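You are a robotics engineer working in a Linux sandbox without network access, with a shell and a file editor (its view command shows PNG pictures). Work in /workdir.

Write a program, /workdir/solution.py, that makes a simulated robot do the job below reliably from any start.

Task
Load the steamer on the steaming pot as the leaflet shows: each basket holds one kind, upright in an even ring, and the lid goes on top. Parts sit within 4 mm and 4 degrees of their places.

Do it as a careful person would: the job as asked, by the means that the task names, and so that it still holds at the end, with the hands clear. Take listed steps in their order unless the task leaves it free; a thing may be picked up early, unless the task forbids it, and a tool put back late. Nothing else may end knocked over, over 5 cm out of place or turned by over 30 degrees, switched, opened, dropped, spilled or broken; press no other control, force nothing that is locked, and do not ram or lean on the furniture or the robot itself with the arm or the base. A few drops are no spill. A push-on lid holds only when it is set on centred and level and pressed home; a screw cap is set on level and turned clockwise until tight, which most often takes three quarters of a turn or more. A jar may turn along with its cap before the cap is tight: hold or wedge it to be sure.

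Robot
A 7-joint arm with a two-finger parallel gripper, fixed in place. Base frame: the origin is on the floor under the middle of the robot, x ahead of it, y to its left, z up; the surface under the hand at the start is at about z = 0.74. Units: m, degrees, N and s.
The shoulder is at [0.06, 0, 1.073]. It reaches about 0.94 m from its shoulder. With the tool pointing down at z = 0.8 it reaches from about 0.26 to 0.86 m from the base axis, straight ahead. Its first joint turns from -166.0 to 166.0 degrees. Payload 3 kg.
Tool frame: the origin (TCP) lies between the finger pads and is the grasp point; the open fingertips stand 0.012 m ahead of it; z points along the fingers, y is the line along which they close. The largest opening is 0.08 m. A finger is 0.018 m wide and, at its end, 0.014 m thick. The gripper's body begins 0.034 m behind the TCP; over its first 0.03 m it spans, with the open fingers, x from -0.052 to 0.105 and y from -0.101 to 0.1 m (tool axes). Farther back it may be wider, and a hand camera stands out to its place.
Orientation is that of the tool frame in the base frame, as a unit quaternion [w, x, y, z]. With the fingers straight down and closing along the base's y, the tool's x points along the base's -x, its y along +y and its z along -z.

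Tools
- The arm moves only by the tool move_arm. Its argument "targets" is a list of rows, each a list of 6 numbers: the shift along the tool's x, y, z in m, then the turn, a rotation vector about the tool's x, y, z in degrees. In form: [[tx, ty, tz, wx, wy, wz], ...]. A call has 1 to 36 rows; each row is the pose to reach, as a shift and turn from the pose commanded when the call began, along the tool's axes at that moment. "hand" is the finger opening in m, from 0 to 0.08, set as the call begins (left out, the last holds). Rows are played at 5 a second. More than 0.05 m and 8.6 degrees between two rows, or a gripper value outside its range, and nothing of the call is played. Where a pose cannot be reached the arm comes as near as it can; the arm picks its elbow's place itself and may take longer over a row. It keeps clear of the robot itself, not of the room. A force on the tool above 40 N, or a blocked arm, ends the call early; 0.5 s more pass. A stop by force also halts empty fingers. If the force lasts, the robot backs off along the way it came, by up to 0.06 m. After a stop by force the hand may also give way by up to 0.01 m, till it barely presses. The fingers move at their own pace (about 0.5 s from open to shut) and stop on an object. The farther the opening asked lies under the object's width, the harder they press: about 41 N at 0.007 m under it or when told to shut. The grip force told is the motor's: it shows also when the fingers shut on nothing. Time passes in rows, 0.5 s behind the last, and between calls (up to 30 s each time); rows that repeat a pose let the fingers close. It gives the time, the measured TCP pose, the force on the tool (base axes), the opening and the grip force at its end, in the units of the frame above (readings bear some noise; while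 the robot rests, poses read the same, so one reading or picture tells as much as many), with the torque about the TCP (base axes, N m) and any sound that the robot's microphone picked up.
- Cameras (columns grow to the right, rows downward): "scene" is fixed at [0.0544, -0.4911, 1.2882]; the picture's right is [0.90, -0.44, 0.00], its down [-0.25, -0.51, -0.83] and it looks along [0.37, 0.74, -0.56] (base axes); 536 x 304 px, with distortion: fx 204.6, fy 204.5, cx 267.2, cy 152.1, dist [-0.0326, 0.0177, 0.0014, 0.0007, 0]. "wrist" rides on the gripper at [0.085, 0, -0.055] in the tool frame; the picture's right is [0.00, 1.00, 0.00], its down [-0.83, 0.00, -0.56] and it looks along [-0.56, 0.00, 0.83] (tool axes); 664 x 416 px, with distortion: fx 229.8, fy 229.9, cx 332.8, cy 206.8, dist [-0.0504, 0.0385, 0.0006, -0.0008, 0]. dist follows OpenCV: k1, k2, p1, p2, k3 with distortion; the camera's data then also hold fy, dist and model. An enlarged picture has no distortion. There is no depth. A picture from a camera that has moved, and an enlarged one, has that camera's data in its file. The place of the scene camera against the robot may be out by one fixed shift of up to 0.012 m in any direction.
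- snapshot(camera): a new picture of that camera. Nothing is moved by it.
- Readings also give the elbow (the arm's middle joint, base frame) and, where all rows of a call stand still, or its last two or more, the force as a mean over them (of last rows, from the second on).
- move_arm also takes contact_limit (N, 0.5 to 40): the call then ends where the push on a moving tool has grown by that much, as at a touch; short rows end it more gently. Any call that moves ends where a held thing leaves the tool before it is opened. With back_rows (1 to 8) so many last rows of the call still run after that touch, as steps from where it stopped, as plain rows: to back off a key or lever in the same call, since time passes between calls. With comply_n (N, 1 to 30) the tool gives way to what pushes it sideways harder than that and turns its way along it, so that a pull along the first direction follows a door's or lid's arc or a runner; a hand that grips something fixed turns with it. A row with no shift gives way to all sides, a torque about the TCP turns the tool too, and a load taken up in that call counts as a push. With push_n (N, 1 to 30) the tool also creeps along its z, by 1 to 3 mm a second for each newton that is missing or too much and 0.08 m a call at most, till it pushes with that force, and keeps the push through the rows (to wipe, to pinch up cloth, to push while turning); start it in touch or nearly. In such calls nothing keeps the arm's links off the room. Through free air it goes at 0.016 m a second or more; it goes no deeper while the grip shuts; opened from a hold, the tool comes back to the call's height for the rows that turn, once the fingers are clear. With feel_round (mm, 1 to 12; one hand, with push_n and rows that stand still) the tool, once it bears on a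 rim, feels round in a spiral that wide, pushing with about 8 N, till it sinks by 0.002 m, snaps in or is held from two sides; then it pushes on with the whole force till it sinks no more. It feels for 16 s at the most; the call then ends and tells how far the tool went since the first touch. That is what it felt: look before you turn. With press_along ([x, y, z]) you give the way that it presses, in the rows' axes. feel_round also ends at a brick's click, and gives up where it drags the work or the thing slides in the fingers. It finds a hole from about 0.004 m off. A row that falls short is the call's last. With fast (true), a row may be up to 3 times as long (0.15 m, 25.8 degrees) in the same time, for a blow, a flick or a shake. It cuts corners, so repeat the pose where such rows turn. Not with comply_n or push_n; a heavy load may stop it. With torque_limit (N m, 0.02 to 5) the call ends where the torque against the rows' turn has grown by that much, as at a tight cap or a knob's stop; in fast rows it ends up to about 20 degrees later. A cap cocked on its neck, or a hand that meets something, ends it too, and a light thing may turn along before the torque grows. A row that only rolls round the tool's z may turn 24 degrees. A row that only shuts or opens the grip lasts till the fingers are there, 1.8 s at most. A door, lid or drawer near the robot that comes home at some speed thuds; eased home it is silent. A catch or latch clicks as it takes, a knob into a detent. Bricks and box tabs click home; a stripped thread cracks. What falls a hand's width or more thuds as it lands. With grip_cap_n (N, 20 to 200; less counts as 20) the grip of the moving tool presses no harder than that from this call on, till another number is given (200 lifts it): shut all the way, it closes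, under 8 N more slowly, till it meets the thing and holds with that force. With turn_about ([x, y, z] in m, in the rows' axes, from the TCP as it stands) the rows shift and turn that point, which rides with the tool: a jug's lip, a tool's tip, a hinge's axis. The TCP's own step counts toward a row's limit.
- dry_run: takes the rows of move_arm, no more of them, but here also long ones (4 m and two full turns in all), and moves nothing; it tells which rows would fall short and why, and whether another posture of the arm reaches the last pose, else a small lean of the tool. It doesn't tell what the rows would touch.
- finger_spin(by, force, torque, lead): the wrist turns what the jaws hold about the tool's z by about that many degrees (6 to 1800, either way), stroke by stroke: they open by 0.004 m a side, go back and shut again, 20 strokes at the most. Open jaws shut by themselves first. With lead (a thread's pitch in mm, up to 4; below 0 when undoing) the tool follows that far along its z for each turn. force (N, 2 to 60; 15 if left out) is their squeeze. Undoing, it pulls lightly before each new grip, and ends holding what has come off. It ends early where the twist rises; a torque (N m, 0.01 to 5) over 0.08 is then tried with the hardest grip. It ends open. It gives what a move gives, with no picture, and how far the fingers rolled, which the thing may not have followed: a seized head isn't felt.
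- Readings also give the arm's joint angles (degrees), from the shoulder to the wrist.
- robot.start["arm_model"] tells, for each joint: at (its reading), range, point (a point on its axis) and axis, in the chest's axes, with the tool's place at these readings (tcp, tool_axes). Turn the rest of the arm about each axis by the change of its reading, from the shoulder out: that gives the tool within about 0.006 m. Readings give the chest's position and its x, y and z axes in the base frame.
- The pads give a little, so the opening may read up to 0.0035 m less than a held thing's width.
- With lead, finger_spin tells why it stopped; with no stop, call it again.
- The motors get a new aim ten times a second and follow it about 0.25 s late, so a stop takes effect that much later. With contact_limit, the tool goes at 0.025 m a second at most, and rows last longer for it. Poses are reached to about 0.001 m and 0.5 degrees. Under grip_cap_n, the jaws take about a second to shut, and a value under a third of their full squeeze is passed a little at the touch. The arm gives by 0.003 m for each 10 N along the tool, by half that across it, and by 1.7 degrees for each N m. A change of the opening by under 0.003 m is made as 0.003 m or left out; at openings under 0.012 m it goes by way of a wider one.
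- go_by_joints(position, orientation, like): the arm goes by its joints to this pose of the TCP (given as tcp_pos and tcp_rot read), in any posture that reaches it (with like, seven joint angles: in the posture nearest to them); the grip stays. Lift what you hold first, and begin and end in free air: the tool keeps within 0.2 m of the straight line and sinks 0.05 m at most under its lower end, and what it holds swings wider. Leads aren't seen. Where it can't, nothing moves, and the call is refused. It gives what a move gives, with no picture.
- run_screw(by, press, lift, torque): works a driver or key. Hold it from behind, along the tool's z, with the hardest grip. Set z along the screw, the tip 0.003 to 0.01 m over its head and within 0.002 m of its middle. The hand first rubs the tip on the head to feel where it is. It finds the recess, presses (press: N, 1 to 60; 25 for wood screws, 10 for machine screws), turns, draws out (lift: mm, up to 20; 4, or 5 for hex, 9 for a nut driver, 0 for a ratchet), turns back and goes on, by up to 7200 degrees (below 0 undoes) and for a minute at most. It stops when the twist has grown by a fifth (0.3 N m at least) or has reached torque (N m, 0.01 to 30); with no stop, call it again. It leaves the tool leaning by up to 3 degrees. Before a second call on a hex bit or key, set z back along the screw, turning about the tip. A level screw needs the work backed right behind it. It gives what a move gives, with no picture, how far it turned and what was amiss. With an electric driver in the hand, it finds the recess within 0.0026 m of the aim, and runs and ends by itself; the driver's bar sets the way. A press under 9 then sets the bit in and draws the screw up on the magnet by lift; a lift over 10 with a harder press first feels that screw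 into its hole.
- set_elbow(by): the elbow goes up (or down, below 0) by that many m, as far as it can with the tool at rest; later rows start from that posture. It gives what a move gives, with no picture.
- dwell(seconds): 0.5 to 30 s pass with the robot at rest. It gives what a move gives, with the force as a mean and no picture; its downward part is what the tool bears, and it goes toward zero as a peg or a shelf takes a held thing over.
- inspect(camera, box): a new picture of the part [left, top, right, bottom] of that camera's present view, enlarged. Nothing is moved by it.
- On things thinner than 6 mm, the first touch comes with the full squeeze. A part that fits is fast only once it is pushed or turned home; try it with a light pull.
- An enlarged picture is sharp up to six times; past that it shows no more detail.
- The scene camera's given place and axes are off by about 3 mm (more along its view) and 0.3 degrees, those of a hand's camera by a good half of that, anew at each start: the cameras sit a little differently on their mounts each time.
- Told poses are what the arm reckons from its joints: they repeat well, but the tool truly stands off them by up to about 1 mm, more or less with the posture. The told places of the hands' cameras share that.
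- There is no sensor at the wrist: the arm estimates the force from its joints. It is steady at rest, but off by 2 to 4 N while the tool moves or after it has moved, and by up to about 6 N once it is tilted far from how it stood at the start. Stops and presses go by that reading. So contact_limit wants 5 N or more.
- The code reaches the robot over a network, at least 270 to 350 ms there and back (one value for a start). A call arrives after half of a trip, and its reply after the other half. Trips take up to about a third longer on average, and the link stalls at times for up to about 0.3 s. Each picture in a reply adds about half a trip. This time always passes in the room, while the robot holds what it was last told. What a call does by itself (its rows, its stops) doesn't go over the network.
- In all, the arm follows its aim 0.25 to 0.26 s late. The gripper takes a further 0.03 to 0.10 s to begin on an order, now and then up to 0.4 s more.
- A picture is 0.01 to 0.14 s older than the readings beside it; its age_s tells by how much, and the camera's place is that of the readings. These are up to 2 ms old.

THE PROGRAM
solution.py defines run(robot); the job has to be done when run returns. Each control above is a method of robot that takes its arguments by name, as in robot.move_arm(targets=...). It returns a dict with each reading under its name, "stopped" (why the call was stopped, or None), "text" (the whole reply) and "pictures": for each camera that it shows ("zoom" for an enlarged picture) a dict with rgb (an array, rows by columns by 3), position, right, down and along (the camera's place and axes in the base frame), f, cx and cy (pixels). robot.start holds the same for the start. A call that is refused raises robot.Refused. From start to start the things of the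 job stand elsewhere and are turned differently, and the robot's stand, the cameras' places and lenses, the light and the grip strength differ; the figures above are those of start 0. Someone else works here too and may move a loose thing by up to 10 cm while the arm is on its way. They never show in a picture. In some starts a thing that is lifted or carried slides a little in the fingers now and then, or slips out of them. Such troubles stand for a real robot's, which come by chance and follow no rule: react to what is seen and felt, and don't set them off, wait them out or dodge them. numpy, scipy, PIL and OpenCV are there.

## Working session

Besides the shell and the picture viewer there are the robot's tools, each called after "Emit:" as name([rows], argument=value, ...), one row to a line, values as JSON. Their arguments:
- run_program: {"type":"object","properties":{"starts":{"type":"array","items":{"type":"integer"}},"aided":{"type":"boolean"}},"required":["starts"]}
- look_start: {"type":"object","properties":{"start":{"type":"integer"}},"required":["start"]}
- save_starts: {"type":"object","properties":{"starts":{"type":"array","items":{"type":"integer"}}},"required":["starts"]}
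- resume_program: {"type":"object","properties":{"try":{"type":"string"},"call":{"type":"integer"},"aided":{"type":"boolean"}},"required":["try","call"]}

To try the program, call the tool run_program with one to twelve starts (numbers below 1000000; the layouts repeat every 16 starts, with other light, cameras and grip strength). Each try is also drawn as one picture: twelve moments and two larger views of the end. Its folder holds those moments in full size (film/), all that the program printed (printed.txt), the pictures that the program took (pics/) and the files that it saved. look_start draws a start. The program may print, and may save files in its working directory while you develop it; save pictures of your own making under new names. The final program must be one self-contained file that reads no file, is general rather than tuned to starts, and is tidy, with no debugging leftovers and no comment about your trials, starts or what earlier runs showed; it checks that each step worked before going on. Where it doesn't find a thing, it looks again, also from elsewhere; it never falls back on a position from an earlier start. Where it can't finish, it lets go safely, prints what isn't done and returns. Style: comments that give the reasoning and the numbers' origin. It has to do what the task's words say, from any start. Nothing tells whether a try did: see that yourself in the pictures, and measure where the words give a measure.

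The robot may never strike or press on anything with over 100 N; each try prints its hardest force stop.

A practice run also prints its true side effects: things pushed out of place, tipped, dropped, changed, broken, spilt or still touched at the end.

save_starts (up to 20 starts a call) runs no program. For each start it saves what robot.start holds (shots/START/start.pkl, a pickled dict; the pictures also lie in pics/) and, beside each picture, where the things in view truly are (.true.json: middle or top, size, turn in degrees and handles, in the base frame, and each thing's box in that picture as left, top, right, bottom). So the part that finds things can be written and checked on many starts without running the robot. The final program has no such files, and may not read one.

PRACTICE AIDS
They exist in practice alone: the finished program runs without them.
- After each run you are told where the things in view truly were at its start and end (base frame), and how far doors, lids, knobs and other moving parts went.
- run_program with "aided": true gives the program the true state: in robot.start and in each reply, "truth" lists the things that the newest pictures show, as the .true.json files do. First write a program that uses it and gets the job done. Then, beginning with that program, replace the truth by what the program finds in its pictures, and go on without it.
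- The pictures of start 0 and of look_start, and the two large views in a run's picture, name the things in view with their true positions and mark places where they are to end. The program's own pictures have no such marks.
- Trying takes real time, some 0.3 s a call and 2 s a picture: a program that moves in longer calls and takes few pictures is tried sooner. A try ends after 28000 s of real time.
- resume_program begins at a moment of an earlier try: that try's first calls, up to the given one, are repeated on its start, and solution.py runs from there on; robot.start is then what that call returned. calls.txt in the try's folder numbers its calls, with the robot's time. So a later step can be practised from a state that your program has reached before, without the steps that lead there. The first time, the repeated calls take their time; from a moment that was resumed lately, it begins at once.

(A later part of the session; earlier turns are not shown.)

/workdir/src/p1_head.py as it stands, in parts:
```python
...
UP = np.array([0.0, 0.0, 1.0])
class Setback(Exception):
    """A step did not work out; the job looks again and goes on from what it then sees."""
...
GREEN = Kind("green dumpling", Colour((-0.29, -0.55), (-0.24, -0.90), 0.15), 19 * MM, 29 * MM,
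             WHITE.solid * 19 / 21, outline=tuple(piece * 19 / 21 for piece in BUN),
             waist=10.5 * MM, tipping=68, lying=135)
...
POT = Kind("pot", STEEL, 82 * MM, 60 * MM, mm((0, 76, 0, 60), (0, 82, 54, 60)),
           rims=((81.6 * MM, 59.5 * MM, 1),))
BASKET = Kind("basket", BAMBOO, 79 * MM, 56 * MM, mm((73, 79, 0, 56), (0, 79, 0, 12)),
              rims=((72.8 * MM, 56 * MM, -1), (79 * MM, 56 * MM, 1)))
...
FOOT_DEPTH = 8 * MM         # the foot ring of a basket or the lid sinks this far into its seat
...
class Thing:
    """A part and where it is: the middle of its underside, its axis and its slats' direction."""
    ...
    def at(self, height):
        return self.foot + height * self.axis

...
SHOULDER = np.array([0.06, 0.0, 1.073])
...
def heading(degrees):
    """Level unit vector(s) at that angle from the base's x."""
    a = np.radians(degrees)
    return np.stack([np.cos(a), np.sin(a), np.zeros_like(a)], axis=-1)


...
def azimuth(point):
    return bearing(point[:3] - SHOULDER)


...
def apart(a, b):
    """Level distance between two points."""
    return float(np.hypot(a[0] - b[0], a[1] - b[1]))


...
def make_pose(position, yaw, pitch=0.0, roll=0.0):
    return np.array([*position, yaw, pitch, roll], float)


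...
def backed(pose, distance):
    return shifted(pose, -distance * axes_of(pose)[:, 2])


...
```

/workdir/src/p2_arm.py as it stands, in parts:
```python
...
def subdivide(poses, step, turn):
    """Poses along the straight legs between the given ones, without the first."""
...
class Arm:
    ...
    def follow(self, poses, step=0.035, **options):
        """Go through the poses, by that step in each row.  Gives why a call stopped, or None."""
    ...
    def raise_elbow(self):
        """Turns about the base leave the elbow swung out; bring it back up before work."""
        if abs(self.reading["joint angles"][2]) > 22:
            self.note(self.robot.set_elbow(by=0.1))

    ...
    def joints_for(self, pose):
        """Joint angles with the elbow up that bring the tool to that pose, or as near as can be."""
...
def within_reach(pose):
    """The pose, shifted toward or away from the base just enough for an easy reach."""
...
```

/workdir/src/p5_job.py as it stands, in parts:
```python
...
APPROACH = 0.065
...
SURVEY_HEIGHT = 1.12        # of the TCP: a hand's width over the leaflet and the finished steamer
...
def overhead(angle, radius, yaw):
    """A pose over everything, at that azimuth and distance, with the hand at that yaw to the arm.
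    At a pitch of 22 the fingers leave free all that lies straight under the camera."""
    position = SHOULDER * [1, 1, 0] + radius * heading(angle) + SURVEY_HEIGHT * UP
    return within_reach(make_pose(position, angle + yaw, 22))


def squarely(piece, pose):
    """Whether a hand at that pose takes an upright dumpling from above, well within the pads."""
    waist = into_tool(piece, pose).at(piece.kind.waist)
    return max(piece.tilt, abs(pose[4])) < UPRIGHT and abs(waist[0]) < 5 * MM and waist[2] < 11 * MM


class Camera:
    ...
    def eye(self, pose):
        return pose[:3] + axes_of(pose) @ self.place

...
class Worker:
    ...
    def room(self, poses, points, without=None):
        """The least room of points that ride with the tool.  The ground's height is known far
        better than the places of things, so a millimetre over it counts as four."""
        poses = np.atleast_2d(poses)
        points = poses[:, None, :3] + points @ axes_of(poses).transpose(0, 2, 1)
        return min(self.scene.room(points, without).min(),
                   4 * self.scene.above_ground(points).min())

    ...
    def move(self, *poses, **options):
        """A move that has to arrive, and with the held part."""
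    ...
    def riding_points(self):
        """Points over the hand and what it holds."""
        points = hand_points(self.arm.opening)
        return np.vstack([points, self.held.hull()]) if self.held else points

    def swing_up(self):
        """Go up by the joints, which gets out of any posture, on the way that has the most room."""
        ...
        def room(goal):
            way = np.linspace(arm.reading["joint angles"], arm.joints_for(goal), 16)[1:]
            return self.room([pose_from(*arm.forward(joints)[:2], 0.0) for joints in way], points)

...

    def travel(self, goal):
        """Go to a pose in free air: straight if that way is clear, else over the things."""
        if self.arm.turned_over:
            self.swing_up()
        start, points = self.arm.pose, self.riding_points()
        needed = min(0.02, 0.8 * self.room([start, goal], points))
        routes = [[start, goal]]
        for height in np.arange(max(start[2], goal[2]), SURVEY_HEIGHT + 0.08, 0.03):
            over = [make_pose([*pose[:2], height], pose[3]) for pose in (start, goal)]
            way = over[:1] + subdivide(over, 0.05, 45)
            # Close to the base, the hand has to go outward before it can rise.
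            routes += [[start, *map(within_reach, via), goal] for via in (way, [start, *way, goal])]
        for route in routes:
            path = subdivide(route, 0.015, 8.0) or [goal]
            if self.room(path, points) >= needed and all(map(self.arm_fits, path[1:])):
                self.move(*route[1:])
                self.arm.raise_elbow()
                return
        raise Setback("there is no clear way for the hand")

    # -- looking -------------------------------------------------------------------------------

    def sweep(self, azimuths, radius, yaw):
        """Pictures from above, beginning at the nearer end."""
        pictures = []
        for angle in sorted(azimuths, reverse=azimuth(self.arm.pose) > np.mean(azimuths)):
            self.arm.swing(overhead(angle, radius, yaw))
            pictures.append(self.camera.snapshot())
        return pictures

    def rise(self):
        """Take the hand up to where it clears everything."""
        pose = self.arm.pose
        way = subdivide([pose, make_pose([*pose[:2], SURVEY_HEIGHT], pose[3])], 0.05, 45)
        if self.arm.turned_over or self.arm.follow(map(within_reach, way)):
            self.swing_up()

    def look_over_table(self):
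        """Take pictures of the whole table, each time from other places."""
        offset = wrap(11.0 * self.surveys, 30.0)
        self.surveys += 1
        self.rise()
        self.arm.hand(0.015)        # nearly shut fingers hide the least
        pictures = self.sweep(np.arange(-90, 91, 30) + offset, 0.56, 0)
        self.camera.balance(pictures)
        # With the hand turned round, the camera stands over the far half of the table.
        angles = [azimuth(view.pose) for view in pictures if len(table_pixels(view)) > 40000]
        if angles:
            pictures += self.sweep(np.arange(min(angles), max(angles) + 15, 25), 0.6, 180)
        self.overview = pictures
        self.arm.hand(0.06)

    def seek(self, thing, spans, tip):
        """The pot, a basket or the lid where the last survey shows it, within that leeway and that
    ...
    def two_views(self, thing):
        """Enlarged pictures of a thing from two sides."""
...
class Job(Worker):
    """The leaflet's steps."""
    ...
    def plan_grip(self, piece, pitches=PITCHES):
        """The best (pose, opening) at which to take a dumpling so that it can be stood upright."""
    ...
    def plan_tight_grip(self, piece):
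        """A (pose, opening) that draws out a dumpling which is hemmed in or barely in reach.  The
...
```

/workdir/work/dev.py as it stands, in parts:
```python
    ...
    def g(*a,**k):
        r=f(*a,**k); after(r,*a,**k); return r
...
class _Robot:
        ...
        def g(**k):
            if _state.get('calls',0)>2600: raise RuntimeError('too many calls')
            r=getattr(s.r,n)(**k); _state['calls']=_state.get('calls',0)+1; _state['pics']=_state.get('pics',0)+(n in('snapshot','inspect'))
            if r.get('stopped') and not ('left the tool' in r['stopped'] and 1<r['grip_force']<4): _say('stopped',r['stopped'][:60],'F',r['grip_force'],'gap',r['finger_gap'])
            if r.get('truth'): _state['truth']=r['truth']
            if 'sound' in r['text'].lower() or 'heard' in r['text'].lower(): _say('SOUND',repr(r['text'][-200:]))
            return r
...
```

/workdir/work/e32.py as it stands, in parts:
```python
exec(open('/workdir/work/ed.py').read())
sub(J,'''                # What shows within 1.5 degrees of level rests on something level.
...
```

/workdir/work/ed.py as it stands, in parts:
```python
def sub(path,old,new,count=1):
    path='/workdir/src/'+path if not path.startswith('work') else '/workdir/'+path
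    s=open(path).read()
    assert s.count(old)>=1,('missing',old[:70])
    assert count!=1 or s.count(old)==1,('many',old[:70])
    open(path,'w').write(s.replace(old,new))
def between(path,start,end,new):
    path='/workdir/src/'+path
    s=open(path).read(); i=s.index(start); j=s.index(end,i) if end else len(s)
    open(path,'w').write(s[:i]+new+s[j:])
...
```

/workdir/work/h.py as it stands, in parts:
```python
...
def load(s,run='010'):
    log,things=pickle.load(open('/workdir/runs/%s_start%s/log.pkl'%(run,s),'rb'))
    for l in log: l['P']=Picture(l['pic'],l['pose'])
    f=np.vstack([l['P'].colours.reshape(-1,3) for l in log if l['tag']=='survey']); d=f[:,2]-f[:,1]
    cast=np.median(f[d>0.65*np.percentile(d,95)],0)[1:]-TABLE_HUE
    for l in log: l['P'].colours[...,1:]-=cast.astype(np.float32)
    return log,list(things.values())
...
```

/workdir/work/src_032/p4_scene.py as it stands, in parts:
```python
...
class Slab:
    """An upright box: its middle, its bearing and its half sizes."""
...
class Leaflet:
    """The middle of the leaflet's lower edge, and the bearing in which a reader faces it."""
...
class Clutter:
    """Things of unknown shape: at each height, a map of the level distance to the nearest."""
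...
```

```bash
cd /workdir && cat src/p3_see.py
```

```text
# ---------------------------------------------------------------------------------------------
# Measuring parts in pictures
# ---------------------------------------------------------------------------------------------

def log_colours(rgb):
    """(log brightness, log red/green, log blue/green); adding 8 keeps the grain of black quiet."""
    smooth = cv2.GaussianBlur(np.asarray(rgb, np.float32), (0, 0), 0.7) + 8
    logs = np.log(smooth)
    return np.dstack([np.log(smooth.mean(axis=2)), logs[..., 0] - logs[..., 1],
                      logs[..., 2] - logs[..., 1]])


def look_up(image, pixels):
    """Interpolated values at (column, row) places of any array shape; NaN outside the image."""
    flat = np.clip(pixels.reshape(-1, 2), -9, 9999).astype(np.float32)
    grid = np.pad(flat, ((0, -len(flat) % 1024), (0, 0))).reshape(-1, 1024, 2)
    values = cv2.remap(image, grid, None, cv2.INTER_LINEAR, borderValue=(np.nan,) * 3)
    return values.reshape(-1, *image.shape[2:])[:len(flat)].reshape(*pixels.shape[:-1],
                                                                    *image.shape[2:])


class Picture:
    """A picture of the wrist camera, with the place from which it was taken."""

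    def __init__(self, data, pose):
        self.pose = pose
        self.colours = log_colours(data["rgb"])
        self.told_origin = np.array(data["position"], float)
        left, _, right = np.linalg.svd([data["right"], data["down"], data["along"]])
        self.told_axes = left @ right
        self.origin, self.axes = self.told_origin, self.told_axes
        self.focal = np.array([data["f"], data.get("fy", data["f"])])
        self.centre = np.array([data["cx"], data["cy"]])
        self.lens = data.get("dist", np.zeros(5))

    def remount(self, mount):
        """Allow for the camera sitting off its told place: a shift and a turn in tool axes."""
        tool = axes_of(self.pose)
        self.origin = self.told_origin + tool @ mount[:3]
        self.axes = self.told_axes @ Rotation.from_rotvec(tool @ mount[3:]).as_matrix().T

    def project(self, points):
        local = (points - self.origin) @ self.axes.T
        flat = np.clip(local[..., :2] / np.maximum(local[..., 2:], 1e-4), -3, 3)
        k1, k2, p1, p2, k3 = self.lens
        x, y = flat[..., 0], flat[..., 1]
        r2 = np.minimum(x * x + y * y, 3.5)         # a little more than in the picture's corners
        gain = 1 + r2 * (k1 + r2 * (k2 + r2 * k3))
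        bent = np.stack([x * gain + 2 * p1 * x * y + p2 * (r2 + 2 * x * x),
                         y * gain + 2 * p2 * x * y + p1 * (r2 + 2 * y * y)], axis=-1)
        return self.centre + self.focal * bent

    def sample(self, points):
        return look_up(self.colours, self.project(points))

    def covered_by(self, hulls):
        """The pixels that convex bodies cover; each is given by points round it."""
        mask = np.zeros(self.colours.shape[:2], np.uint8)
        for points in hulls:
            cv2.fillConvexPoly(mask, cv2.convexHull(self.project(points).astype(np.int32)), 1)
        return mask

    def without(self, hulls, margin=0):
        """A copy that leaves out what these bodies cover, and so many pixels round it."""
        hidden = cv2.dilate(self.covered_by(hulls), np.ones((2 * margin + 1,) * 2))
        rest = copy.copy(self)
        rest.colours = np.where(hidden[..., None], np.float32(np.nan), self.colours)
        return rest


def edge_strength(colour, face, beyond):
    """Contrast from a face of that colour to what lies beyond.  Rims and buns face the light, so
    only a fall in brightness counts; but the leaflet is whiter still than a white bun."""
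    change = np.nan_to_num(face - beyond)
    change[..., 0] = np.maximum(0.5 * change[..., 0], -0.3 * change[..., 0] * (colour is DOUGH))
    return np.linalg.norm(change, axis=-1) * colour.likeness(face)


def find_edges(picture, colour, starts, directions, length):
    """Up to three edges along each line that runs out from a face of that colour.

    Gives their places, for the lines that have any; a line's best edge fills its unused slots.
    """
    if not len(starts):
        return np.zeros((0, 3, 3)), np.zeros(0, bool)
    along = np.arange(0, length, 0.25 * MM)
    points = starts[:, None] + along[:, None] * directions[:, None]
    seen = picture.sample(points)
    strength = edge_strength(colour, seen[:, :-5], seen[:, 5:])
    strength = cv2.GaussianBlur(strength, (5, 1), 1.0)
    peaks = np.where(strength == cv2.dilate(strength, np.ones((1, 7))), strength, 0)
    peaks[:, [0, -1]] = 0
    order = np.argsort(-peaks, axis=1)[:, :3]
    heights = np.take_along_axis(peaks, order, axis=1)
    # The grain alone gives strengths of up to 0.03.
    order = np.where(heights > np.maximum(0.04, 0.35 * heights[:, :1]), order, order[:, :1])
    found = heights[:, 0] > 0.04
    places = starts[:, None] + (along[order] + 0.625 * MM)[..., None] * directions[:, None]
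    return places[found], found


def nearest(misfits):
    """For each line, the misfit of the edge that suits best."""
    return np.take_along_axis(misfits, np.abs(misfits).argmin(axis=1)[:, None], axis=1)[:, 0]


class Silhouette:
    """The edges round a dumpling in one picture, on a plane that faces the camera."""
    LINES = 72
    NORMALS = heading(np.arange(0, 360, 3.0))[:, :2].T
    RING = heading(np.arange(0, 360, 10.0))[:, :2]

    def __init__(self, picture, guess):
        self.origin = picture.origin
        self.distance = np.linalg.norm(guess.middle - self.origin)
        self.sight = unit(guess.middle - self.origin)
        self.plane = np.array(across(self.sight))
        outward = heading(np.arange(self.LINES) * 360 / self.LINES)[:, :2] @ self.plane
        radius = guess.kind.radius
        outward = outward[np.isfinite(picture.sample(guess.middle + radius * outward)[:, 0])]
        self.lines = max(len(outward), self.LINES // 3)
        places, _ = find_edges(picture, guess.kind.colour, guess.middle + 0.25 * radius * outward,
                               outward, 1.1 * radius + 10 * MM)
        self.reach = self.flatten(places) @ self.NORMALS

    def flatten(self, points):
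        rays = points - self.origin
        return rays @ self.plane.T * (self.distance / (rays @ self.sight))[..., None]

    def misfits(self, thing):
        """How far outside the dumpling's outline the edges lie."""
        ring = self.RING @ across(thing.axis)
        gaps = []
        for piece in thing.kind.outline:
            radii, heights = piece.T[..., None, None]
            points = thing.at(heights) + radii * ring
            outline = (self.flatten(points.reshape(-1, 3)) @ self.NORMALS).max(axis=0)
            gaps.append((self.reach - outline).max(axis=-1))
        return nearest(np.min(gaps, axis=0))


class Rim:
    """The edges along one circle of the pot, a basket or the lid in one picture."""
    LINES = 120

    def __init__(self, picture, guess, rim, width):
        self.picture, self.rim = picture, rim
        points, outward, normals = self.lines_of(picture, guess, rim, self.LINES)
        shown = np.isfinite(picture.sample(points)[:, 0])
        points, outward, normals = points[shown], outward[shown], normals[shown]
        self.lines = max(len(points), self.LINES // 5)
        places, found = find_edges(picture, guess.kind.colour, points - width * normals, normals,
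                                   2 * width)
        self.rays = (places - picture.origin) @ picture.axes.T
        self.shortening = np.abs((outward * normals).sum(axis=1))[found, None]

    @staticmethod
    def lines_of(picture, thing, rim, count):
        """Points of the circle, and the directions off its face as the camera sees them."""
        radius, height, side = rim
        points, outward = thing.circle(radius, height, count)
        normals = unit(np.cross(np.cross(thing.axis, outward), points - picture.origin))
        return points, outward, side * normals * np.sign((normals * outward).sum(axis=1))[:, None]

    def misfits(self, thing):
        """How far outside the circle the edges lie, square to the line of sight."""
        radius, height, _ = self.rim
        rays = self.rays @ self.picture.axes
        start = self.picture.origin - thing.at(height)
        hits = start - rays * ((start @ thing.axis) / (rays @ thing.axis))[..., None]
        return nearest((np.linalg.norm(hits, axis=-1) - radius) * self.shortening)


def fit(edge_sets, guess, prior, scale):
    """The pose that suits the edges and the prior misfits best, and its cost."""
    def residuals(change):
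        thing = guess.nudged(change)
        return np.concatenate([edges.misfits(thing) for edges in edge_sets]), prior(thing)

    change, cost = least_squares(residuals, np.zeros(5), scale)
    return guess.nudged(change), cost


def agreement(edge_sets, thing):
    """The share of lines with an edge within 1 mm of where the part has it, in the worst view."""
    return min((np.abs(edges.misfits(thing)) < 1 * MM).sum() / edges.lines for edges in edge_sets)


def near(guess, spans, tip):
    """Prior misfits for a pose within about that leeway and that many degrees of a guess."""
    measure = np.linalg.inv(spans)
    return lambda thing: np.r_[(thing.middle - guess.middle) @ measure,
                               (thing.axis - guess.axis) / np.radians(tip)]


def fit_dumpling(pictures, guess, prior):
    """Follow a dumpling from a guess that is out by up to half its radius."""
    thing = guess
    for scale in (3 * MM, 1.2 * MM, 0.5 * MM):
        edge_sets = [Silhouette(picture, thing) for picture in pictures]
        thing, _ = fit(edge_sets, thing, prior, scale)
    return thing, agreement(edge_sets, thing)


def centred(pictures, guess, spans):
    """The guess, shifted within that leeway to where the dumpling's colour ends all round it."""
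    kind = guess.kind

    def score(shares):
        middles, total = guess.middle + shares @ spans, 0.0
        for picture in pictures:
            out = kind.radius * Silhouette.RING[::2] @ across(unit(guess.middle - picture.origin))
            outside = picture.sample(middles[:, None] + 1.4 * out)
            faces = [picture.sample(middles[:, None] + share * out) for share in (0.55, 0.8)]
            strength = [edge_strength(kind.colour, face, outside) for face in faces]
            total = total + np.minimum(strength, 0.3).mean(axis=(0, 2))
        return total

    return guess.moved(search(score, np.zeros(3), np.ones(3), rounds=2) @ spans)


def wrong_way_up(pictures, thing):
    """The open dumpling's outline is nearly the same both ways up, but its filling shows on top."""
    if thing.kind is not YELLOW:
        return 0.0
    wrong = 0.0
    for picture in pictures:
        facing = unit(picture.origin - thing.middle) @ thing.axis
        height, colour = (28 * MM, FILLING) if facing > 0 else (0.0, YELLOW.colour)
        like = colour.likeness(picture.sample(thing.circle(6 * MM, height, 12)[0])).mean()
        wrong += np.clip(2 * abs(facing), 0, 1) * (1 - like)
    return wrong


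def find_dumpling(pictures, guess, ground_under):
    """A dumpling's pose in two or more pictures, whichever way it lies.

    A bun's outline changes little as it tips, even end over end, but its middle rises by up to
    10 mm; so it is held to rest on the ground.  ground_under(point) gives that ground's least
    and greatest height.
    """
    kind = guess.kind

    def posed(middle, axis):
        return Thing(kind, middle - 0.45 * kind.height * axis, axis)

    def gap(thing):
        return thing.lowest - np.clip(thing.lowest, ground[0] - 1 * MM, ground[1] + 1 * MM)

    def resting_near(start, tip):
        prior = near(start, leeway(10, 10, 10), tip)
        return lambda thing: np.r_[prior(thing), gap(thing) / (0.3 * MM)]

    def cost(thing, scale):
        misfits = np.concatenate([edges.misfits(thing) for edges in edge_sets])
        return (np.log1p((misfits / scale) ** 2).sum() / max(len(misfits), 1)
                + 0.5 * wrong_way_up(pictures, thing))

    afloat = centred(pictures, posed(guess.middle, UP), leeway(18, 18, 10))
    afloat, agreed_afloat = fit_dumpling(pictures, afloat, near(afloat, leeway(10, 10, 10), 0.3))
    ground = ground_under(afloat.middle)
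    edge_sets = [Silhouette(picture, afloat) for picture in pictures]

    heights, turns = spread_points(200, 2).T
    axes = heading(180 * turns) * np.sqrt(1 - heights ** 2)[:, None] + heights[:, None] * UP
    trials = [posed(afloat.middle, axis) for axis in [UP, *axes]]
    standing, *trials = [trial.moved(-gap(trial) * UP) for trial in trials]
    starts = []
    for trial in sorted(trials, key=lambda thing: cost(thing, 1.5 * MM)):
        if len(starts) < 6 and all(angle_between(trial.axis, s.axis) > 35 for s in starts):
            starts.append(trial)
    fits = [fit(edge_sets, start, resting_near(start, 60), 0.7 * MM)[0] for start in starts]
    best = min(fits, key=lambda thing: cost(thing, 0.5 * MM))
    standing, _ = fit(edge_sets, standing, resting_near(standing, 0.3), 0.5 * MM)
    if best.tilt < UPRIGHT or cost(standing, 0.5 * MM) < cost(best, 0.5 * MM) + 0.05:
        best, agreed = standing, agreement(edge_sets, standing)
    else:
        best, agreed = fit_dumpling(pictures, best, resting_near(best, 60))
    # One that has fallen onto others does not touch the ground.
    return (afloat, agreed_afloat) if agreed_afloat > agreed + 0.3 else (best, agreed)


def find_round(pictures, guess, spans, tip):
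    """The pose of the pot, a basket or the lid, within that leeway and that tip of a guess."""
    kind = guess.kind
    lines = [(picture, *Rim.lines_of(picture, guess, rim, 40))
             for picture in pictures for rim in kind.rims]
    tips = np.array(across(guess.axis))

    def score(changes):
        # The same small motions as in nudged, for all trials at once.
        turns = np.cross(guess.axis, changes[:, 3:] @ tips)[:, None]
        total = 0.0
        for picture, points, _, normals in lines:
            moved = points + changes[:, None, :3] @ spans + np.cross(turns, points - guess.middle)
            strength = edge_strength(kind.colour, picture.sample(moved - 1.5 * MM * normals),
                                     picture.sample(moved + 1.5 * MM * normals))
            total = total + np.minimum(strength, 0.25).mean(axis=1)
        return total

    # An edge shows within 1.5 mm, so a wide leeway needs a trial for each such square.
    count = max(2500, int(4 * np.linalg.norm(np.cross(*spans[:2])) / (1.5 * MM) ** 2))
    change = search(score, np.zeros(5), [1, 1, 1, *np.radians([tip, tip])], count)
    thing = guess.nudged(np.r_[change[:3] @ spans, change[3:]])
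    for width, scale in ((4 * MM, 1 * MM), (2.5 * MM, 0.4 * MM)):
        edge_sets = [Rim(picture, thing, rim, width) for picture in pictures for rim in kind.rims]
        thing, _ = fit(edge_sets, thing, near(guess, spans / 4, tip / 4), scale)
    return thing, agreement(edge_sets, thing)


def slat_direction(pictures, basket):
    """The bearing of a basket's slats (either way along them), and how plainly they show."""
    grid = np.mgrid[-56:57, -56:57].reshape(2, -1).T * MM
    grid = grid[np.linalg.norm(grid, axis=1) < 56 * MM]
    level = unit(np.eye(3)[:2] - basket.axis[:2, None] * basket.axis)
    points = basket.at(BASKET_FLOOR) + grid @ level
    views = []
    for picture in pictures:
        rays = picture.origin - points
        at_rim = points + rays * ((BASKET.height - BASKET_FLOOR) / (rays @ basket.axis))[:, None]
        brightness = picture.sample(points)[:, 0]
        seen = np.isfinite(brightness) & (
            np.linalg.norm(at_rim - basket.at(BASKET.height), axis=1) < BASKET_INNER - 3 * MM)
        if seen.any():
            views.append((grid[seen], brightness[seen] - brightness[seen].mean()))

    def stripes(turns):
        waves = 2j * np.pi / SLAT_PITCH * heading(turns[:, 0] + 90)[:, :2].T
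        return sum((np.abs(shade @ np.exp(harmonic * where @ waves)) / len(grid)
                    for where, shade in views for harmonic in (1, 2)), np.zeros(len(turns)))

    turn = search(stripes, [0.0], [90.0], count=64, rounds=3)
    return turn[0], stripes(turn[None])[0] / len(pictures)


def handle_direction(pictures, pot):
    """The bearing of the pot's handle bars: each is a U whose legs stand out square to it."""
    legs = [(side * HANDLE_HALF_LENGTH, out) for side in (-1, 1) for out in mm(88, 91, 94, 97)]
    legs = np.array(legs + [(-x, -y) for x, y in legs])

    def on_steel(turns):
        along, out = heading(turns), heading(turns + 90)
        points = pot.at(HANDLE_HEIGHT) + legs[:, :1] * along + legs[:, 1:] * out
        total = 0.0
        for picture in pictures:
            for side in (-1, 1):        # the bars are 6.5 mm thick
                strength = edge_strength(STEEL, picture.sample(points + side * 2.2 * MM * along),
                                         picture.sample(points + side * 4.4 * MM * along))
                total = total + np.minimum(strength, 0.3).mean(axis=1)
        return total

    return search(on_steel, [0.0], [90.0], count=512, rounds=2)[0]


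def calibrate(pictures, pot):
    """The camera's error on its mount and the pot's place, from views of its rim from all sides.

    The mount is out by about 1.7 mm and 0.17 degrees, and the table is within about 2 mm of its
    told height.  The edges of one picture share the arm's own error, so the priors weigh more
    than these spreads alone would make them.
    """
    mount = np.zeros(6)
    for picture in pictures:
        picture.remount(mount)
    edge_sets = [Rim(picture, find_round([picture], pot, leeway(15, 15, 4), 0.2)[0],
                     POT.rims[0], 3 * MM) for picture in pictures]

    def residuals(x):
        for picture in pictures:
            picture.remount(x[3:])
        thing = pot.moved(x[:3])
        prior = np.r_[(thing.foot[2] - TABLE_HEIGHT) / (2 * MM), x[3:6] / (1.7 * MM),
                      x[6:] / np.radians(0.17)]
        return np.concatenate([edges.misfits(thing) for edges in edge_sets]), 3 * prior

    x = np.zeros(9)
    for scale in (3 * MM, 0.6 * MM):
        x, _ = least_squares(residuals, x, scale, rounds=25)
    residuals(x)
    return x[3:], pot.moved(x[:3]), agreement(edge_sets, pot.moved(x[:3]))
```

```bash
cd /workdir && for d in runs/035_*; do echo $d $(grep -A1 SURVEY $d/dev.txt | grep -v SURVEY | grep -v '^--' | awk '{print $NF}'); done; sed -n 149,175p runs/035_start53/dev.txt | cut -c1-230; sed -n 780,790p runs/035_start53/calls.txt | cut -c1-200
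```

```text
runs/035_start10 48251
runs/035_start51 48524 38977
runs/035_start53 59526 44601 71799 59349 43341
runs/035_start57 46830 46174 68588
runs/035_start59 38788 34101 54715
runs/035_start60 46780
runs/035_start61 59770 55535
runs/035_start62 46697
runs/035_start63 40778 30103
runs/035_start64 79696
runs/035_start65 78142 97791
runs/035_start66 61810 54282
1335.0 c784 p185 measure green  [238.8 262.2 739.8] tilt 0.0 turn 0.0 ag 1.00  | err [ 0.8  0.2 -0.7] true tilt 0 yaw 26.0
1338.0 c785 p185 SETBACK there is no clear way for the hand ag 1.00
1389.3 c817 p199 SURVEY h 739.7 mount [-0.1  1.6 -0.3 -1.6 -0.3 -0.9] pot [351.  384.9 739.7] tilt 0.0 turn -48.4  | err [ 0.   0.9 -0.3] true tilt 0 yaw -48.0 
   l(-48,560)0.90 b(128,816)0.80 g(240,264)0.78 y(568,136)0.98 y(552,316)0.81 y(412,40)0.70 y(488,-20)0.64 y(756,168)0.59 59349
1409.9 c821 p201 measure basket [350.8 384.8 839.6] tilt 0.0 turn -48.2 ag 0.95  | err [ 0.8  0.8 -0.4] true tilt 0 yaw -48.0
1409.9 c821 p201 RING [ 0.8  0.3 -0.6] t0 [ 1.2 -0.1  0.8] t0 [-0.1  0.5 -0.4] t0
1409.9 c821 p201 SETBACK there is no clear way for the hand ag 0.92
1459.2 c853 p215 SURVEY h 739.7 mount [-0.1  1.6 -0.3 -1.6 -0.3 -0.9] pot [351.  384.9 739.7] tilt 0.0 turn -48.4  | err [ 0.   0.9 -0.3] true tilt 0 yaw -48.0 
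   l(-48,560)0.90 b(136,816)0.66 g(240,268)0.80 y(568,140)0.98 y(556,316)0.78 y(412,40)0.67 y(488,-20)0.66 y(760,172)0.64 43341
1480.8 c858 p217 measure basket [350.6 384.7 839.2] tilt 0.0 turn -48.2 ag 0.94  | err [ 0.6  0.7 -0.8] true tilt 0 yaw -48.0
1480.8 c858 p217 RING [ 0.8  0.5 -0.7] t0 [ 1.2 -0.1  0.8] t0 [-0.   0.6 -0.4] t0
1492.0 c863 p219 measure green  [238.5 262.3 739.8] tilt 0.0 turn 0.0 ag 1.00  | err [ 0.5  0.3 -0.7] true tilt 0 yaw 26.0
1498.7 c867 p220  confirm green  ag 1.00
1502.7 c869 p221  confirm green  ag 1.00
1528.9 c888 p221  took [237.5 261.6 757.2  36.5 -10.    0. ] open 52 gap 34.7 F 1.8 Fs 37.5/0.05 36.4/0.60 34.7/1.52  mid [-0.5 -0.   4.1] J [10.8, 2.0, 29.6, 168.2, -78.3, 1.7, 81.9]
1539.5 c894 p221  let go [139.7 371.6 760.6  47.9   0.    0. ] green  [138.3 370.9 743.8] tilt 10.1 turn 11.3  | err [2.  1.8 3.1] true tilt 0 yaw 38.0
1548.2 c900 p223 measure green  [138.4 371.6 739.8] tilt 0.2 turn 11.3 ag 1.00  | err [ 0.4  0.7 -0.7] true tilt 0 yaw 38.0
1552.6 c904 p224  confirm green  ag 1.00
1556.6 c906 p225  confirm green  ag 1.00
1579.8 c919 p225  took [138.4 371.7 755.3 134.3   0.    0. ] open 52 gap 34.9 F 1.5 Fs 37.6/0.25 34.9/1.57  mid [ 0.6 -0.   2.5] J [42.4, 7.5, 32.2, 159.0, -15.4, 15.2, -45.2]
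1584.6 c922 p226  confirm basket+held ag 0.93
1584.6 c923 p227  held: mid [ 0.6 -0.   2.9] axis [ -0.2  -0.4 -57.3] green  [348.7 343.6 916.9] tilt 0.3 turn -36.6 ag 0.97 F 1.7  | err [ 0.8  0.6 -0.6] true tilt 0 yaw -9.0
1593.4 c927 p227  let go [348.3 344.4 868.3  86.8   0.    0. ] green  [347.8 343.4 852.5] tilt 0.7 turn -36.1  | err [-0.1  0.6  0. ] true tilt 0 yaw -9.0
1602.2 c932 p229 measure basket [350.7 384.4 839.4] tilt 0.0 turn -48.2 ag 0.97  | err [ 0.7  0.4 -0.6] true tilt 0 yaw -48.0
1602.2 c932 p229 RING [1.2 0.3 0. ] t0 [-0.4  0.4 -0.5] t0 [-0.   0.6 -0.3] t0 [ 0.8  0.3 -0.4] t0
1602.2 c932 p229 TRUERING g 4 pot 0.2/t0 0.9/t0 0.2/t0 0.2/t0
1612.2 c936 p231 measure yellow [552.4 317.  750.1] tilt 0.1 turn 0.0 ag 0.99  | err [0.4 1.  0.6] true tilt 0 yaw 171.0
780 1327.8 s move_arm
781 1329.1 s set_elbow
782 1329.4 s inspect
783 1335.0 s move_arm
784 1335.4 s inspect
785 1338.0 s move_arm
786 1340.1 s move_arm
787 1342.9 s move_arm
788 1344.2 s move_arm
789 1347.2 s go_by_joints
790 1347.5 s snapshot
```

View /workdir/runs/035_start53/film.png

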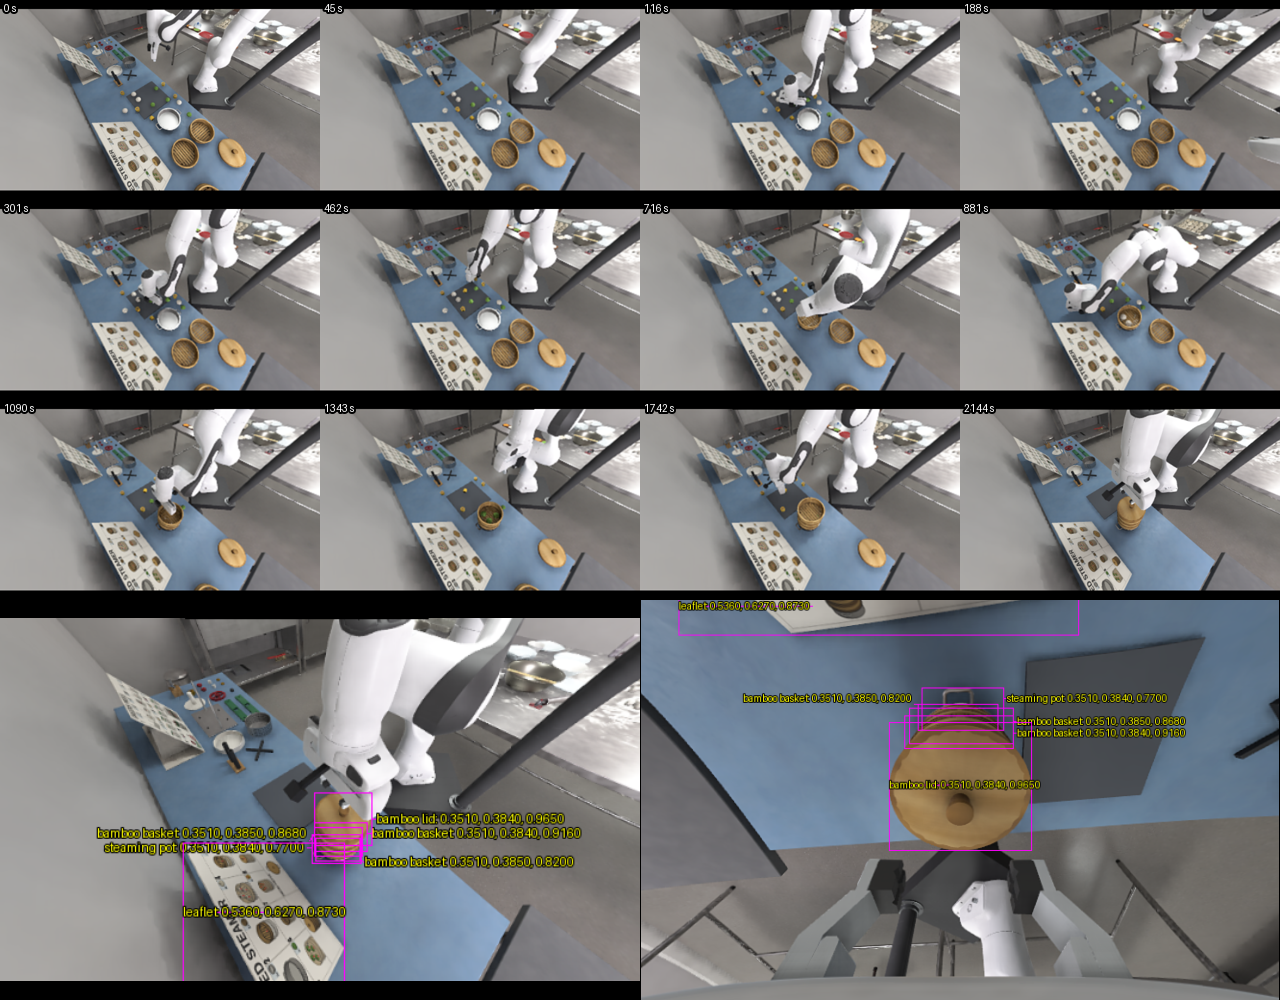

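```bash
cd /workdir && ls shots | head -30; ls work; cat work/ed.py
```

```text
0
1
10
11
12
13
14
15
16
17
18
19
2
20
21
22
23
24
25
26
27
28
29
3
30
31
32
33
34
35
a.png
b.png
collect.py
dev.py
e1.py
e19.py
e2.py
e20.py
e21.py
e22.py
e30.py
e31.py
e32.py
ed.py
h.py
last.sh
lg.sh
lib0.py
m_scene0.png
m_scene1.png
m_wrist0.png
m_wrist1.png
mk.sh
mont.py
mounts.pkl
odd.py
panel1.png
panel10.png
panel1_wide.png
panel2.png
panel2_wide.png
panel3.png
panel3_wide.png
panel4.png
panel4_wide.png
panel5.png
panel5_wide.png
panel6.png
panel6_wide.png
panel7.png
panel7_wide.png
panel8.png
panel8_wide.png
panel9.png
pv.py
r.py
scn.py
show.py
slate_017_start2.pkl
slate_017_start4.pkl
slate_018_start0.pkl
slate_018_start5.pkl
slate_018_start6.pkl
slate_018_start9.pkl
sol_025.py
src_018
src_019
src_023
src_032
t1.py
t10.py
t11.py
t12.py
t13.py
t14.py
t15.py
t16.py
t17.py
t19.py
t2.py
t20.py
t21.py
t22.py
t23.py
t24.py
t25.py
t26.py
t27.py
t28.py
t29.py
t3.py
t30.py
t4.py
t5.py
t6.py
t7.py
t8.py
t9.py
vis0.py
w.py
x1.py
x1r.py
x2.py
x3.py
x4.py
x5.py
x6.py
x6r.py
x7.py
def sub(path,old,new,count=1):
    path='/workdir/src/'+path if not path.startswith('work') else '/workdir/'+path
    s=open(path).read()
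    assert s.count(old)>=1,('missing',old[:70])
    assert count!=1 or s.count(old)==1,('many',old[:70])
    open(path,'w').write(s.replace(old,new))
def between(path,start,end,new):
    path='/workdir/src/'+path
    s=open(path).read(); i=s.index(start); j=s.index(end,i) if end else len(s)
    open(path,'w').write(s[:i]+new+s[j:])
H,A,S,C,J='p1_head.py','p2_arm.py','p3_see.py','p4_scene.py','p5_job.py'
```

```bash
cd /workdir && cp -r src work/src_035 && cat > work/t31.py <<'EOF'
import pickle, sys, time, glob, numpy as np
src=''.join(open(f).read() for f in sorted(glob.glob('/workdir/src/p*.py')))
exec(src)
np.set_printoptions(precision=1,suppress=True,linewidth=200)
class R:
    start=pickle.load(open('/workdir/shots/5/start.pkl','rb'))
    class Refused(Exception): pass
job=Job(R); sc=job.scene
pot=Thing(POT,np.array([.351,.385,.74]),UP,-48)
sc.stack=[pot]+[Thing(BASKET,pot.at(POT.height-FOOT_DEPTH+i*.048),UP) for i in range(2)]
sc.leaflet=Leaflet(np.array([.49,.56,.74]),48); sc.slate=Slab(np.array([.55,.22,.74]),-48,np.array([.11,.11,.01]))
sc.clutter=Clutter(np.array([.75]),np.ones((350,550,1)))
job.camera.zoom=lambda t,m=0: type('P',(),{'origin':job.camera.eye(job.arm.pose)})
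job.arm.raise_elbow=lambda:None
def mv(*poses,**k): job.arm.pose=poses[-1]
job.move=mv
def sw(p): job.arm.pose=p; print('   swing')
job.arm.swing=sw
job.arm.follow=lambda poses,**k: mv(*poses)
rng=np.random.default_rng(1); fails=0; n=0
_tr=job.travel
def tr(g):
    s=job.arm.pose
    try: _tr(g)
    except Setback:
        print('  FAIL from',np.r_[s[:3]*1e3,s[3:]],'to',np.r_[g[:3]*1e3,g[3:]],job.arm.joints_for(s),job.arm.joints_for(g)); raise
job.travel=tr
for i in range(int(sys.argv[1])):
    a=rng.uniform(-10,90); r=rng.uniform(.29,.40)
    p=Thing(GREEN,np.r_[(SHOULDER+r*heading(a))[:2],.74],UP)
    if apart(p.foot,pot.foot)<.15: continue
    sc.loose=[p]; n+=1
    job.arm.pose=overhead(48,.5,rng.uniform(-60,180)); job.arm.opening=.042
    t=time.time()
    try:
        job.two_views(sc.stack[-1]); job.two_views(p)
        plan=job.plan_grip(p) or job.plan_tight_grip(p)
        if not plan: print(i,'noplan',a,r); continue
        job.arm.opening=plan[1]
        job.travel(backed(plan[0],APPROACH))
        job.two_views(sc.stack[-1])
    except Setback as e:
        print(i,'a %.0f r %.3f'%(a,r),e); fails+=1
print(fails,n)
EOF
time python3 work/t31.py 80
```

```text
  FAIL from [ 384.3  411.4 1052.6  218.1    5.     0. ] to [229.7 264.8 832.6 173.1  20.    0. ] [  52.1   -5.4   -0.   129.    -1.5   51.5 -165.1] [ 54.2  -3.6  -0.2 167.7 -72.1  18.3 -49.3]
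32 a 59 r 0.310 there is no clear way for the hand
  FAIL from [254.  251.5 823.4  70.  -10.    0. ] to [ 359.8  408.6 1063.4   70.    20.     0. ] [ 68.5   1.8  -1.4 168.1  69.3   0.6 -72.2] [ 55.7   5.2  -0.1 110.7  -4.9  83.6 -13. ]
67 a 53 r 0.330 there is no clear way for the hand
  FAIL from [269.5 225.1 820.5 110.    0.    0. ] to [ 342.6  408.7 1063.4  110.    20.     0. ] [ 47.1  -1.9   0.  172.   -0.    9.9 -62.9] [ 61.1  -0.7  -0.3 119.1 -15.5  75.5 -43.4]
77 a 47 r 0.307 there is no clear way for the hand
3 68
real	0m34.263s
user	0m34.189s
sys	0m0.111s
```

```bash
cd /workdir && cat > work/e33.py <<'EOF'
exec(open('/workdir/work/ed.py').read())
between(J,'''    def travel(self, goal):''','''    # -- looking ---''','''    def route_to(self, goal):
        """The first clear way to a pose in free air, or None."""
        start, points = self.arm.pose, self.riding_points()
        needed = min(0.02, 0.8 * self.room([start, goal], points))
        for route in routes(start, goal):
            path = subdivide([start, *route], 0.015, 8.0) or [goal]
            if self.room(path, points) >= needed and all(map(self.arm_fits, path[1:])):
                return route
        return None

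    def travel(self, goal):
        """Go to a pose in free air; where no way is clear from here, begin anew from above."""
        route = None if self.arm.turned_over else self.route_to(goal)
        if not route:
            self.swing_up()
            route = self.route_to(goal)
        if not route:
            raise Setback("there is no clear way for the hand")
        self.move(*route)
        self.arm.raise_elbow()

''')
sub(J,'''def squarely(piece, pose):''','''def routes(start, goal):
    """Ways between two poses, the simplest first: straight, then ever higher over the things.
    Close to the base the hand has to go outward before it can rise, and if the steamer stands
    there, round the base before that."""
    yield [goal]
    for steps_aside in ((0, 0), (-25, 0), (25, 0), (0, -25), (0, 25)):
        ends = [make_pose(SHOULDER + apart(pose, SHOULDER) * heading(azimuth(pose) + angle)
                          + (pose[2] - SHOULDER[2]) * UP, pose[3] + angle, *pose[4:])
                for pose, angle in zip((start, goal), steps_aside)]
        for height in np.arange(max(start[2], goal[2]), SURVEY_HEIGHT + 0.08, 0.03):
            over = [make_pose([*pose[:2], height], pose[3]) for pose in ends]
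            way = over[:1] + subdivide(over, 0.05, 45)
            yield [ends[0], *map(within_reach, way), ends[1], goal]
            yield [ends[0], *map(within_reach, [ends[0], *way, ends[1]]), ends[1], goal]


def squarely(piece, pose):''')
EOF
python3 work/e33.py && time python3 work/t31.py 200
```

```text
   swing
   swing
0 178
real	1m32.551s
user	1m32.448s
sys	0m0.087s
```

```bash
cd /workdir && cat > work/e34.py <<'EOF'
exec(open('/workdir/work/ed.py').read())
between(J,'''    def rise(self):''','''    def look_over_table(self):''','')
between(J,'''    def travel(self, goal):''','''    # -- looking ---''','''    def rise(self):
        """Take the hand up to where it clears everything; straight up, if no way is known."""
        pose = self.arm.pose
        way = subdivide([pose, make_pose([*pose[:2], SURVEY_HEIGHT], pose[3])], 0.05, 45)
        way = [within_reach(step) for step in way]
        if way and self.scene.clutter:
            way = self.route_to(way[-1]) or way
        if self.arm.turned_over or self.arm.follow(way):
            self.swing_up()

    def travel(self, goal):
        """Go to a pose in free air; where no way is clear from here, begin anew from above."""
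        route = None if self.arm.turned_over else self.route_to(goal)
        if not route:
            self.rise()
            self.swing_up()
            route = self.route_to(goal)
        if not route:
            raise Setback("there is no clear way for the hand")
        self.move(*route)
        self.arm.raise_elbow()

''')
EOF
python3 work/e34.py && time python3 work/t31.py 200
```

```text
   swing
   swing
0 178
real	1m28.050s
user	1m28.104s
sys	0m0.072s
```

```bash
cd /workdir && python3 - <<'EOF'
exec(open('/workdir/work/ed.py').read())
sub(J,'''            self.rise()
            self.swing_up()
            route''','''            self.rise()
            route''')
EOF
time python3 work/t31.py 200
```

```text
0 178
real	1m35.573s
user	1m35.493s
sys	0m0.096s
```

```bash
cd /workdir && for d in runs/035_*; do echo $d; grep -h 'took.*open 4[0-9]\|took.*open 3[1-9]\|yellow.*slipped' $d/dev.txt | sed -e 's/.*open/  open/' -e 's/mid.*//' | awk '{ if ($4<32.5 || /slip/) print }' | cut -c1-120; done
```

```text
runs/035_start10
  open 45 gap 27.4 F 2.1 Fs 30.0/0.05 27.5/3.03  
  open 45 gap 29.7 F 0.7 Fs 30.5/0.42 29.7/0.67  
  open 45 gap 28.4 F 1.2 Fs 30.7/0.08 29.6/0.07 28.2/0.67  
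  open 45 gap 27.6 F 1.9 Fs 30.7/0.05 27.6/2.20  
  open 45 gap 30.1 F 0.7 Fs 30.1/0.80  
  open 45 gap 28.6 F 2.1 Fs 30.2/0.38 28.6/1.98  
runs/035_start51
  open 45 gap 29.2 F 2.0 Fs 30.0/0.45 29.6/0.05 29.2/1.85  
  open 45 gap 29.8 F 0.7 Fs 30.7/0.38 29.8/1.02  
  open 45 gap 27.3 F 2.1 Fs 30.0/0.32 30.0/0.05 27.3/2.30  
  open 45 gap 30.7 F 0.7 Fs 30.7/0.62  
1317.1 c757 p165 SETBACK the yellow dumpling slipped out of the fingers ag 0.97
  open 45 gap 27.3 F 1.1 Fs 30.9/0.55 30.2/0.05 29.2/0.05 27.5/1.68  
  open 45 gap 26.9 F 1.8 Fs 30.4/0.10 29.4/0.18 26.9/1.87  
  open 45 gap 30.0 F 0.7 Fs 30.0/0.95  
  open 45 gap 28.1 F 2.1 Fs 30.2/0.62 28.1/2.10  
  open 45 gap 30.4 F 1.3 Fs 30.4/0.88  
runs/035_start53
  open 45 gap 29.4 F 2.2 Fs 30.7/0.08 29.4/1.73  
  open 45 gap 28.1 F 1.8 Fs 30.4/0.42 29.8/0.50 28.1/1.72  
  open 45 gap 29.8 F 0.1 Fs 30.7/0.53 29.8/0.78  
  open 45 gap 27.8 F 1.8 Fs 30.3/0.57 30.3/0.28 27.8/2.05  
  open 45 gap 28.3 F 1.7 Fs 30.1/0.30 28.3/1.75  
  open 45 gap 29.8 F 0.5 Fs 30.1/0.33 29.8/0.73  
  open 45 gap 29.5 F 2.7 Fs 30.4/0.05 29.4/2.20  
  open 45 gap 27.9 F 1.7 Fs 30.6/0.08 27.9/1.70  
  open 45 gap 30.1 F 0.6 Fs 30.1/0.80  
  open 45 gap 28.6 F 1.7 Fs 30.4/0.53 28.6/2.12  
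  open 45 gap 27.4 F 2.1 Fs 30.6/0.08 29.3/0.53 27.4/2.05  
  open 45 gap 27.9 F 1.5 Fs 30.4/0.05 27.9/2.20  
runs/035_start57
  open 45 gap 30.5 F 1.0 Fs 30.5/0.93  
  open 45 gap 30.2 F 0.2 Fs 30.2/0.65  
  open 45 gap 29.5 F 0.8 Fs 30.5/0.30 29.5/0.62  
  open 45 gap 30.0 F 0.8 Fs 30.0/0.98  
  open 45 gap 29.8 F 1.2 Fs 30.5/0.17 29.8/0.95  
  open 45 gap 28.1 F 2.5 Fs 30.7/0.08 28.1/2.42  
runs/035_start59
  open 45 gap 29.7 F 0.7 Fs 30.5/0.32 29.7/1.02  
  open 45 gap 28.6 F 1.9 Fs 30.2/0.53 28.6/1.70  
  open 45 gap 29.1 F 2.2 Fs 30.5/0.08 29.7/0.52 29.1/0.53 28.6/1.00  
  open 45 gap 28.8 F 2.3 Fs 28.8/1.57  
  open 45 gap 28.6 F 1.3 Fs 28.6/1.65  
  open 45 gap 28.6 F 1.6 Fs 28.6/1.82  
runs/035_start60
  open 45 gap 29.8 F 0.4 Fs 30.6/0.47 29.8/0.78  
  open 45 gap 29.1 F 0.7 Fs 30.1/0.57 29.8/0.53 29.8/0.45 29.1/0.70  
  open 45 gap 28.9 F 0.9 Fs 30.4/0.03 29.6/0.40 29.1/1.20  
  open 45 gap 30.3 F 0.7 Fs 30.3/0.65  
  open 45 gap 29.6 F 1.1 Fs 30.3/0.27 29.6/0.92  
  open 45 gap 28.9 F 0.4 Fs 30.4/0.03 29.8/0.60 28.9/0.90  
  open 45 gap 27.5 F 2.1 Fs 29.9/0.50 29.9/0.47 30.8/0.05 27.5/2.05  
  open 45 gap 29.2 F 1.4 Fs 30.6/0.28 29.8/0.60 29.2/1.30  
runs/035_start61
  open 45 gap 28.4 F 1.6 Fs 30.2/0.45 28.4/1.92  
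  open 45 gap 27.6 F 2.1 Fs 30.0/0.60 30.0/0.10 27.6/1.98  
  open 45 gap 27.6 F 2.0 Fs 30.6/0.40 29.8/0.57 29.6/0.43 27.6/1.88  
1155.4 c670 p162 SETBACK the yellow dumpling slipped out of the fingers ag 0.99
  open 45 gap 30.2 F 0.4 Fs 30.4/0.03 29.4/1.12 30.2/0.88  
  open 45 gap 30.4 F 0.8 Fs 30.4/0.88  
  open 45 gap 28.4 F 1.3 Fs 30.4/0.55 29.6/0.60 28.4/1.95  
runs/035_start62
  open 45 gap 29.6 F 0.6 Fs 30.4/0.42 29.6/0.95  
  open 45 gap 25.8 F 1.8 Fs 30.4/0.00 29.8/0.08 28.7/0.03 25.8/2.58  
  open 45 gap 29.8 F 0.9 Fs 30.6/0.05 29.8/1.30  
  open 45 gap 27.9 F 0.6 Fs 30.3/0.10 28.7/0.05 27.9/1.02  
  open 45 gap 27.2 F 3.1 Fs 29.9/0.38 29.9/0.00 27.2/2.62  
  open 45 gap 27.7 F 2.2 Fs 30.3/0.60 30.9/0.03 27.9/2.27  
  open 45 gap 28.1 F 2.0 Fs 30.8/0.00 28.1/2.12  
  open 45 gap 25.8 F 2.6 Fs 30.1/0.47 30.1/0.18 28.6/0.08 28.6/0.05 25.8/2.92  
  open 45 gap 26.5 F 2.2 Fs 30.1/0.05 29.2/0.28 29.2/0.35 26.5/2.23  
runs/035_start63
  open 45 gap 29.7 F 2.7 Fs 29.9/0.00 29.7/1.50  
  open 45 gap 29.7 F 2.4 Fs 30.4/0.10 29.7/0.75 29.7/2.48  
  open 45 gap 29.7 F 2.5 Fs 30.6/0.10 29.7/0.33 29.0/0.73  
  open 45 gap 29.7 F 1.9 Fs 30.1/0.50 29.9/0.28 29.3/0.65  
  open 45 gap 28.6 F 1.4 Fs 30.1/0.53 28.6/1.80  
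  open 45 gap 28.6 F 1.4 Fs 28.6/1.80  
  open 45 gap 29.3 F 1.9 Fs 30.8/0.08 29.7/0.40 28.8/0.85  
runs/035_start64
  open 45 gap 29.5 F 2.9 Fs 30.4/0.05 29.1/2.32  
  open 45 gap 27.9 F 2.2 Fs 30.4/0.35 29.8/0.42 27.9/1.85  
  open 45 gap 27.3 F 2.0 Fs 30.1/0.03 29.1/0.35 27.3/1.95  
  open 45 gap 30.1 F 0.8 Fs 30.1/0.78  
  open 45 gap 27.9 F 2.2 Fs 30.4/0.03 27.9/1.77  
  open 45 gap 27.3 F 2.0 Fs 30.1/0.43 30.4/0.03 27.6/2.00  
  open 45 gap 28.8 F 1.8 Fs 30.4/0.05 29.5/0.45 28.8/1.00  
  open 45 gap 27.9 F 1.7 Fs 30.7/0.33 29.8/0.45 27.9/2.02  
  open 45 gap 28.5 F 1.2 Fs 30.1/0.40 28.5/2.08  
runs/035_start65
  open 45 gap 29.6 F 0.5 Fs 30.8/0.35 29.6/0.67  
  open 45 gap 27.7 F 2.2 Fs 30.8/0.03 27.7/1.78  
  open 45 gap 28.5 F 2.1 Fs 28.5/1.83  
  open 45 gap 28.1 F 1.7 Fs 30.0/0.40 28.1/2.20  
  open 45 gap 27.7 F 1.9 Fs 30.4/0.23 29.6/0.47 27.7/2.25  
runs/035_start66
  open 45 gap 27.9 F 2.1 Fs 30.1/0.53 30.4/0.20 27.9/2.18  
  open 45 gap 28.8 F 1.9 Fs 28.8/2.03  
  open 45 gap 28.2 F 1.8 Fs 30.1/0.35 28.2/1.68  
  open 45 gap 28.2 F 2.2 Fs 30.1/0.57 28.2/2.00  
  open 45 gap 29.8 F 1.0 Fs 30.4/0.45 29.8/1.07  
  open 45 gap 28.5 F 1.9 Fs 28.5/1.73  
  open 45 gap 28.5 F 2.4 Fs 30.7/0.28 28.5/2.25  
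```

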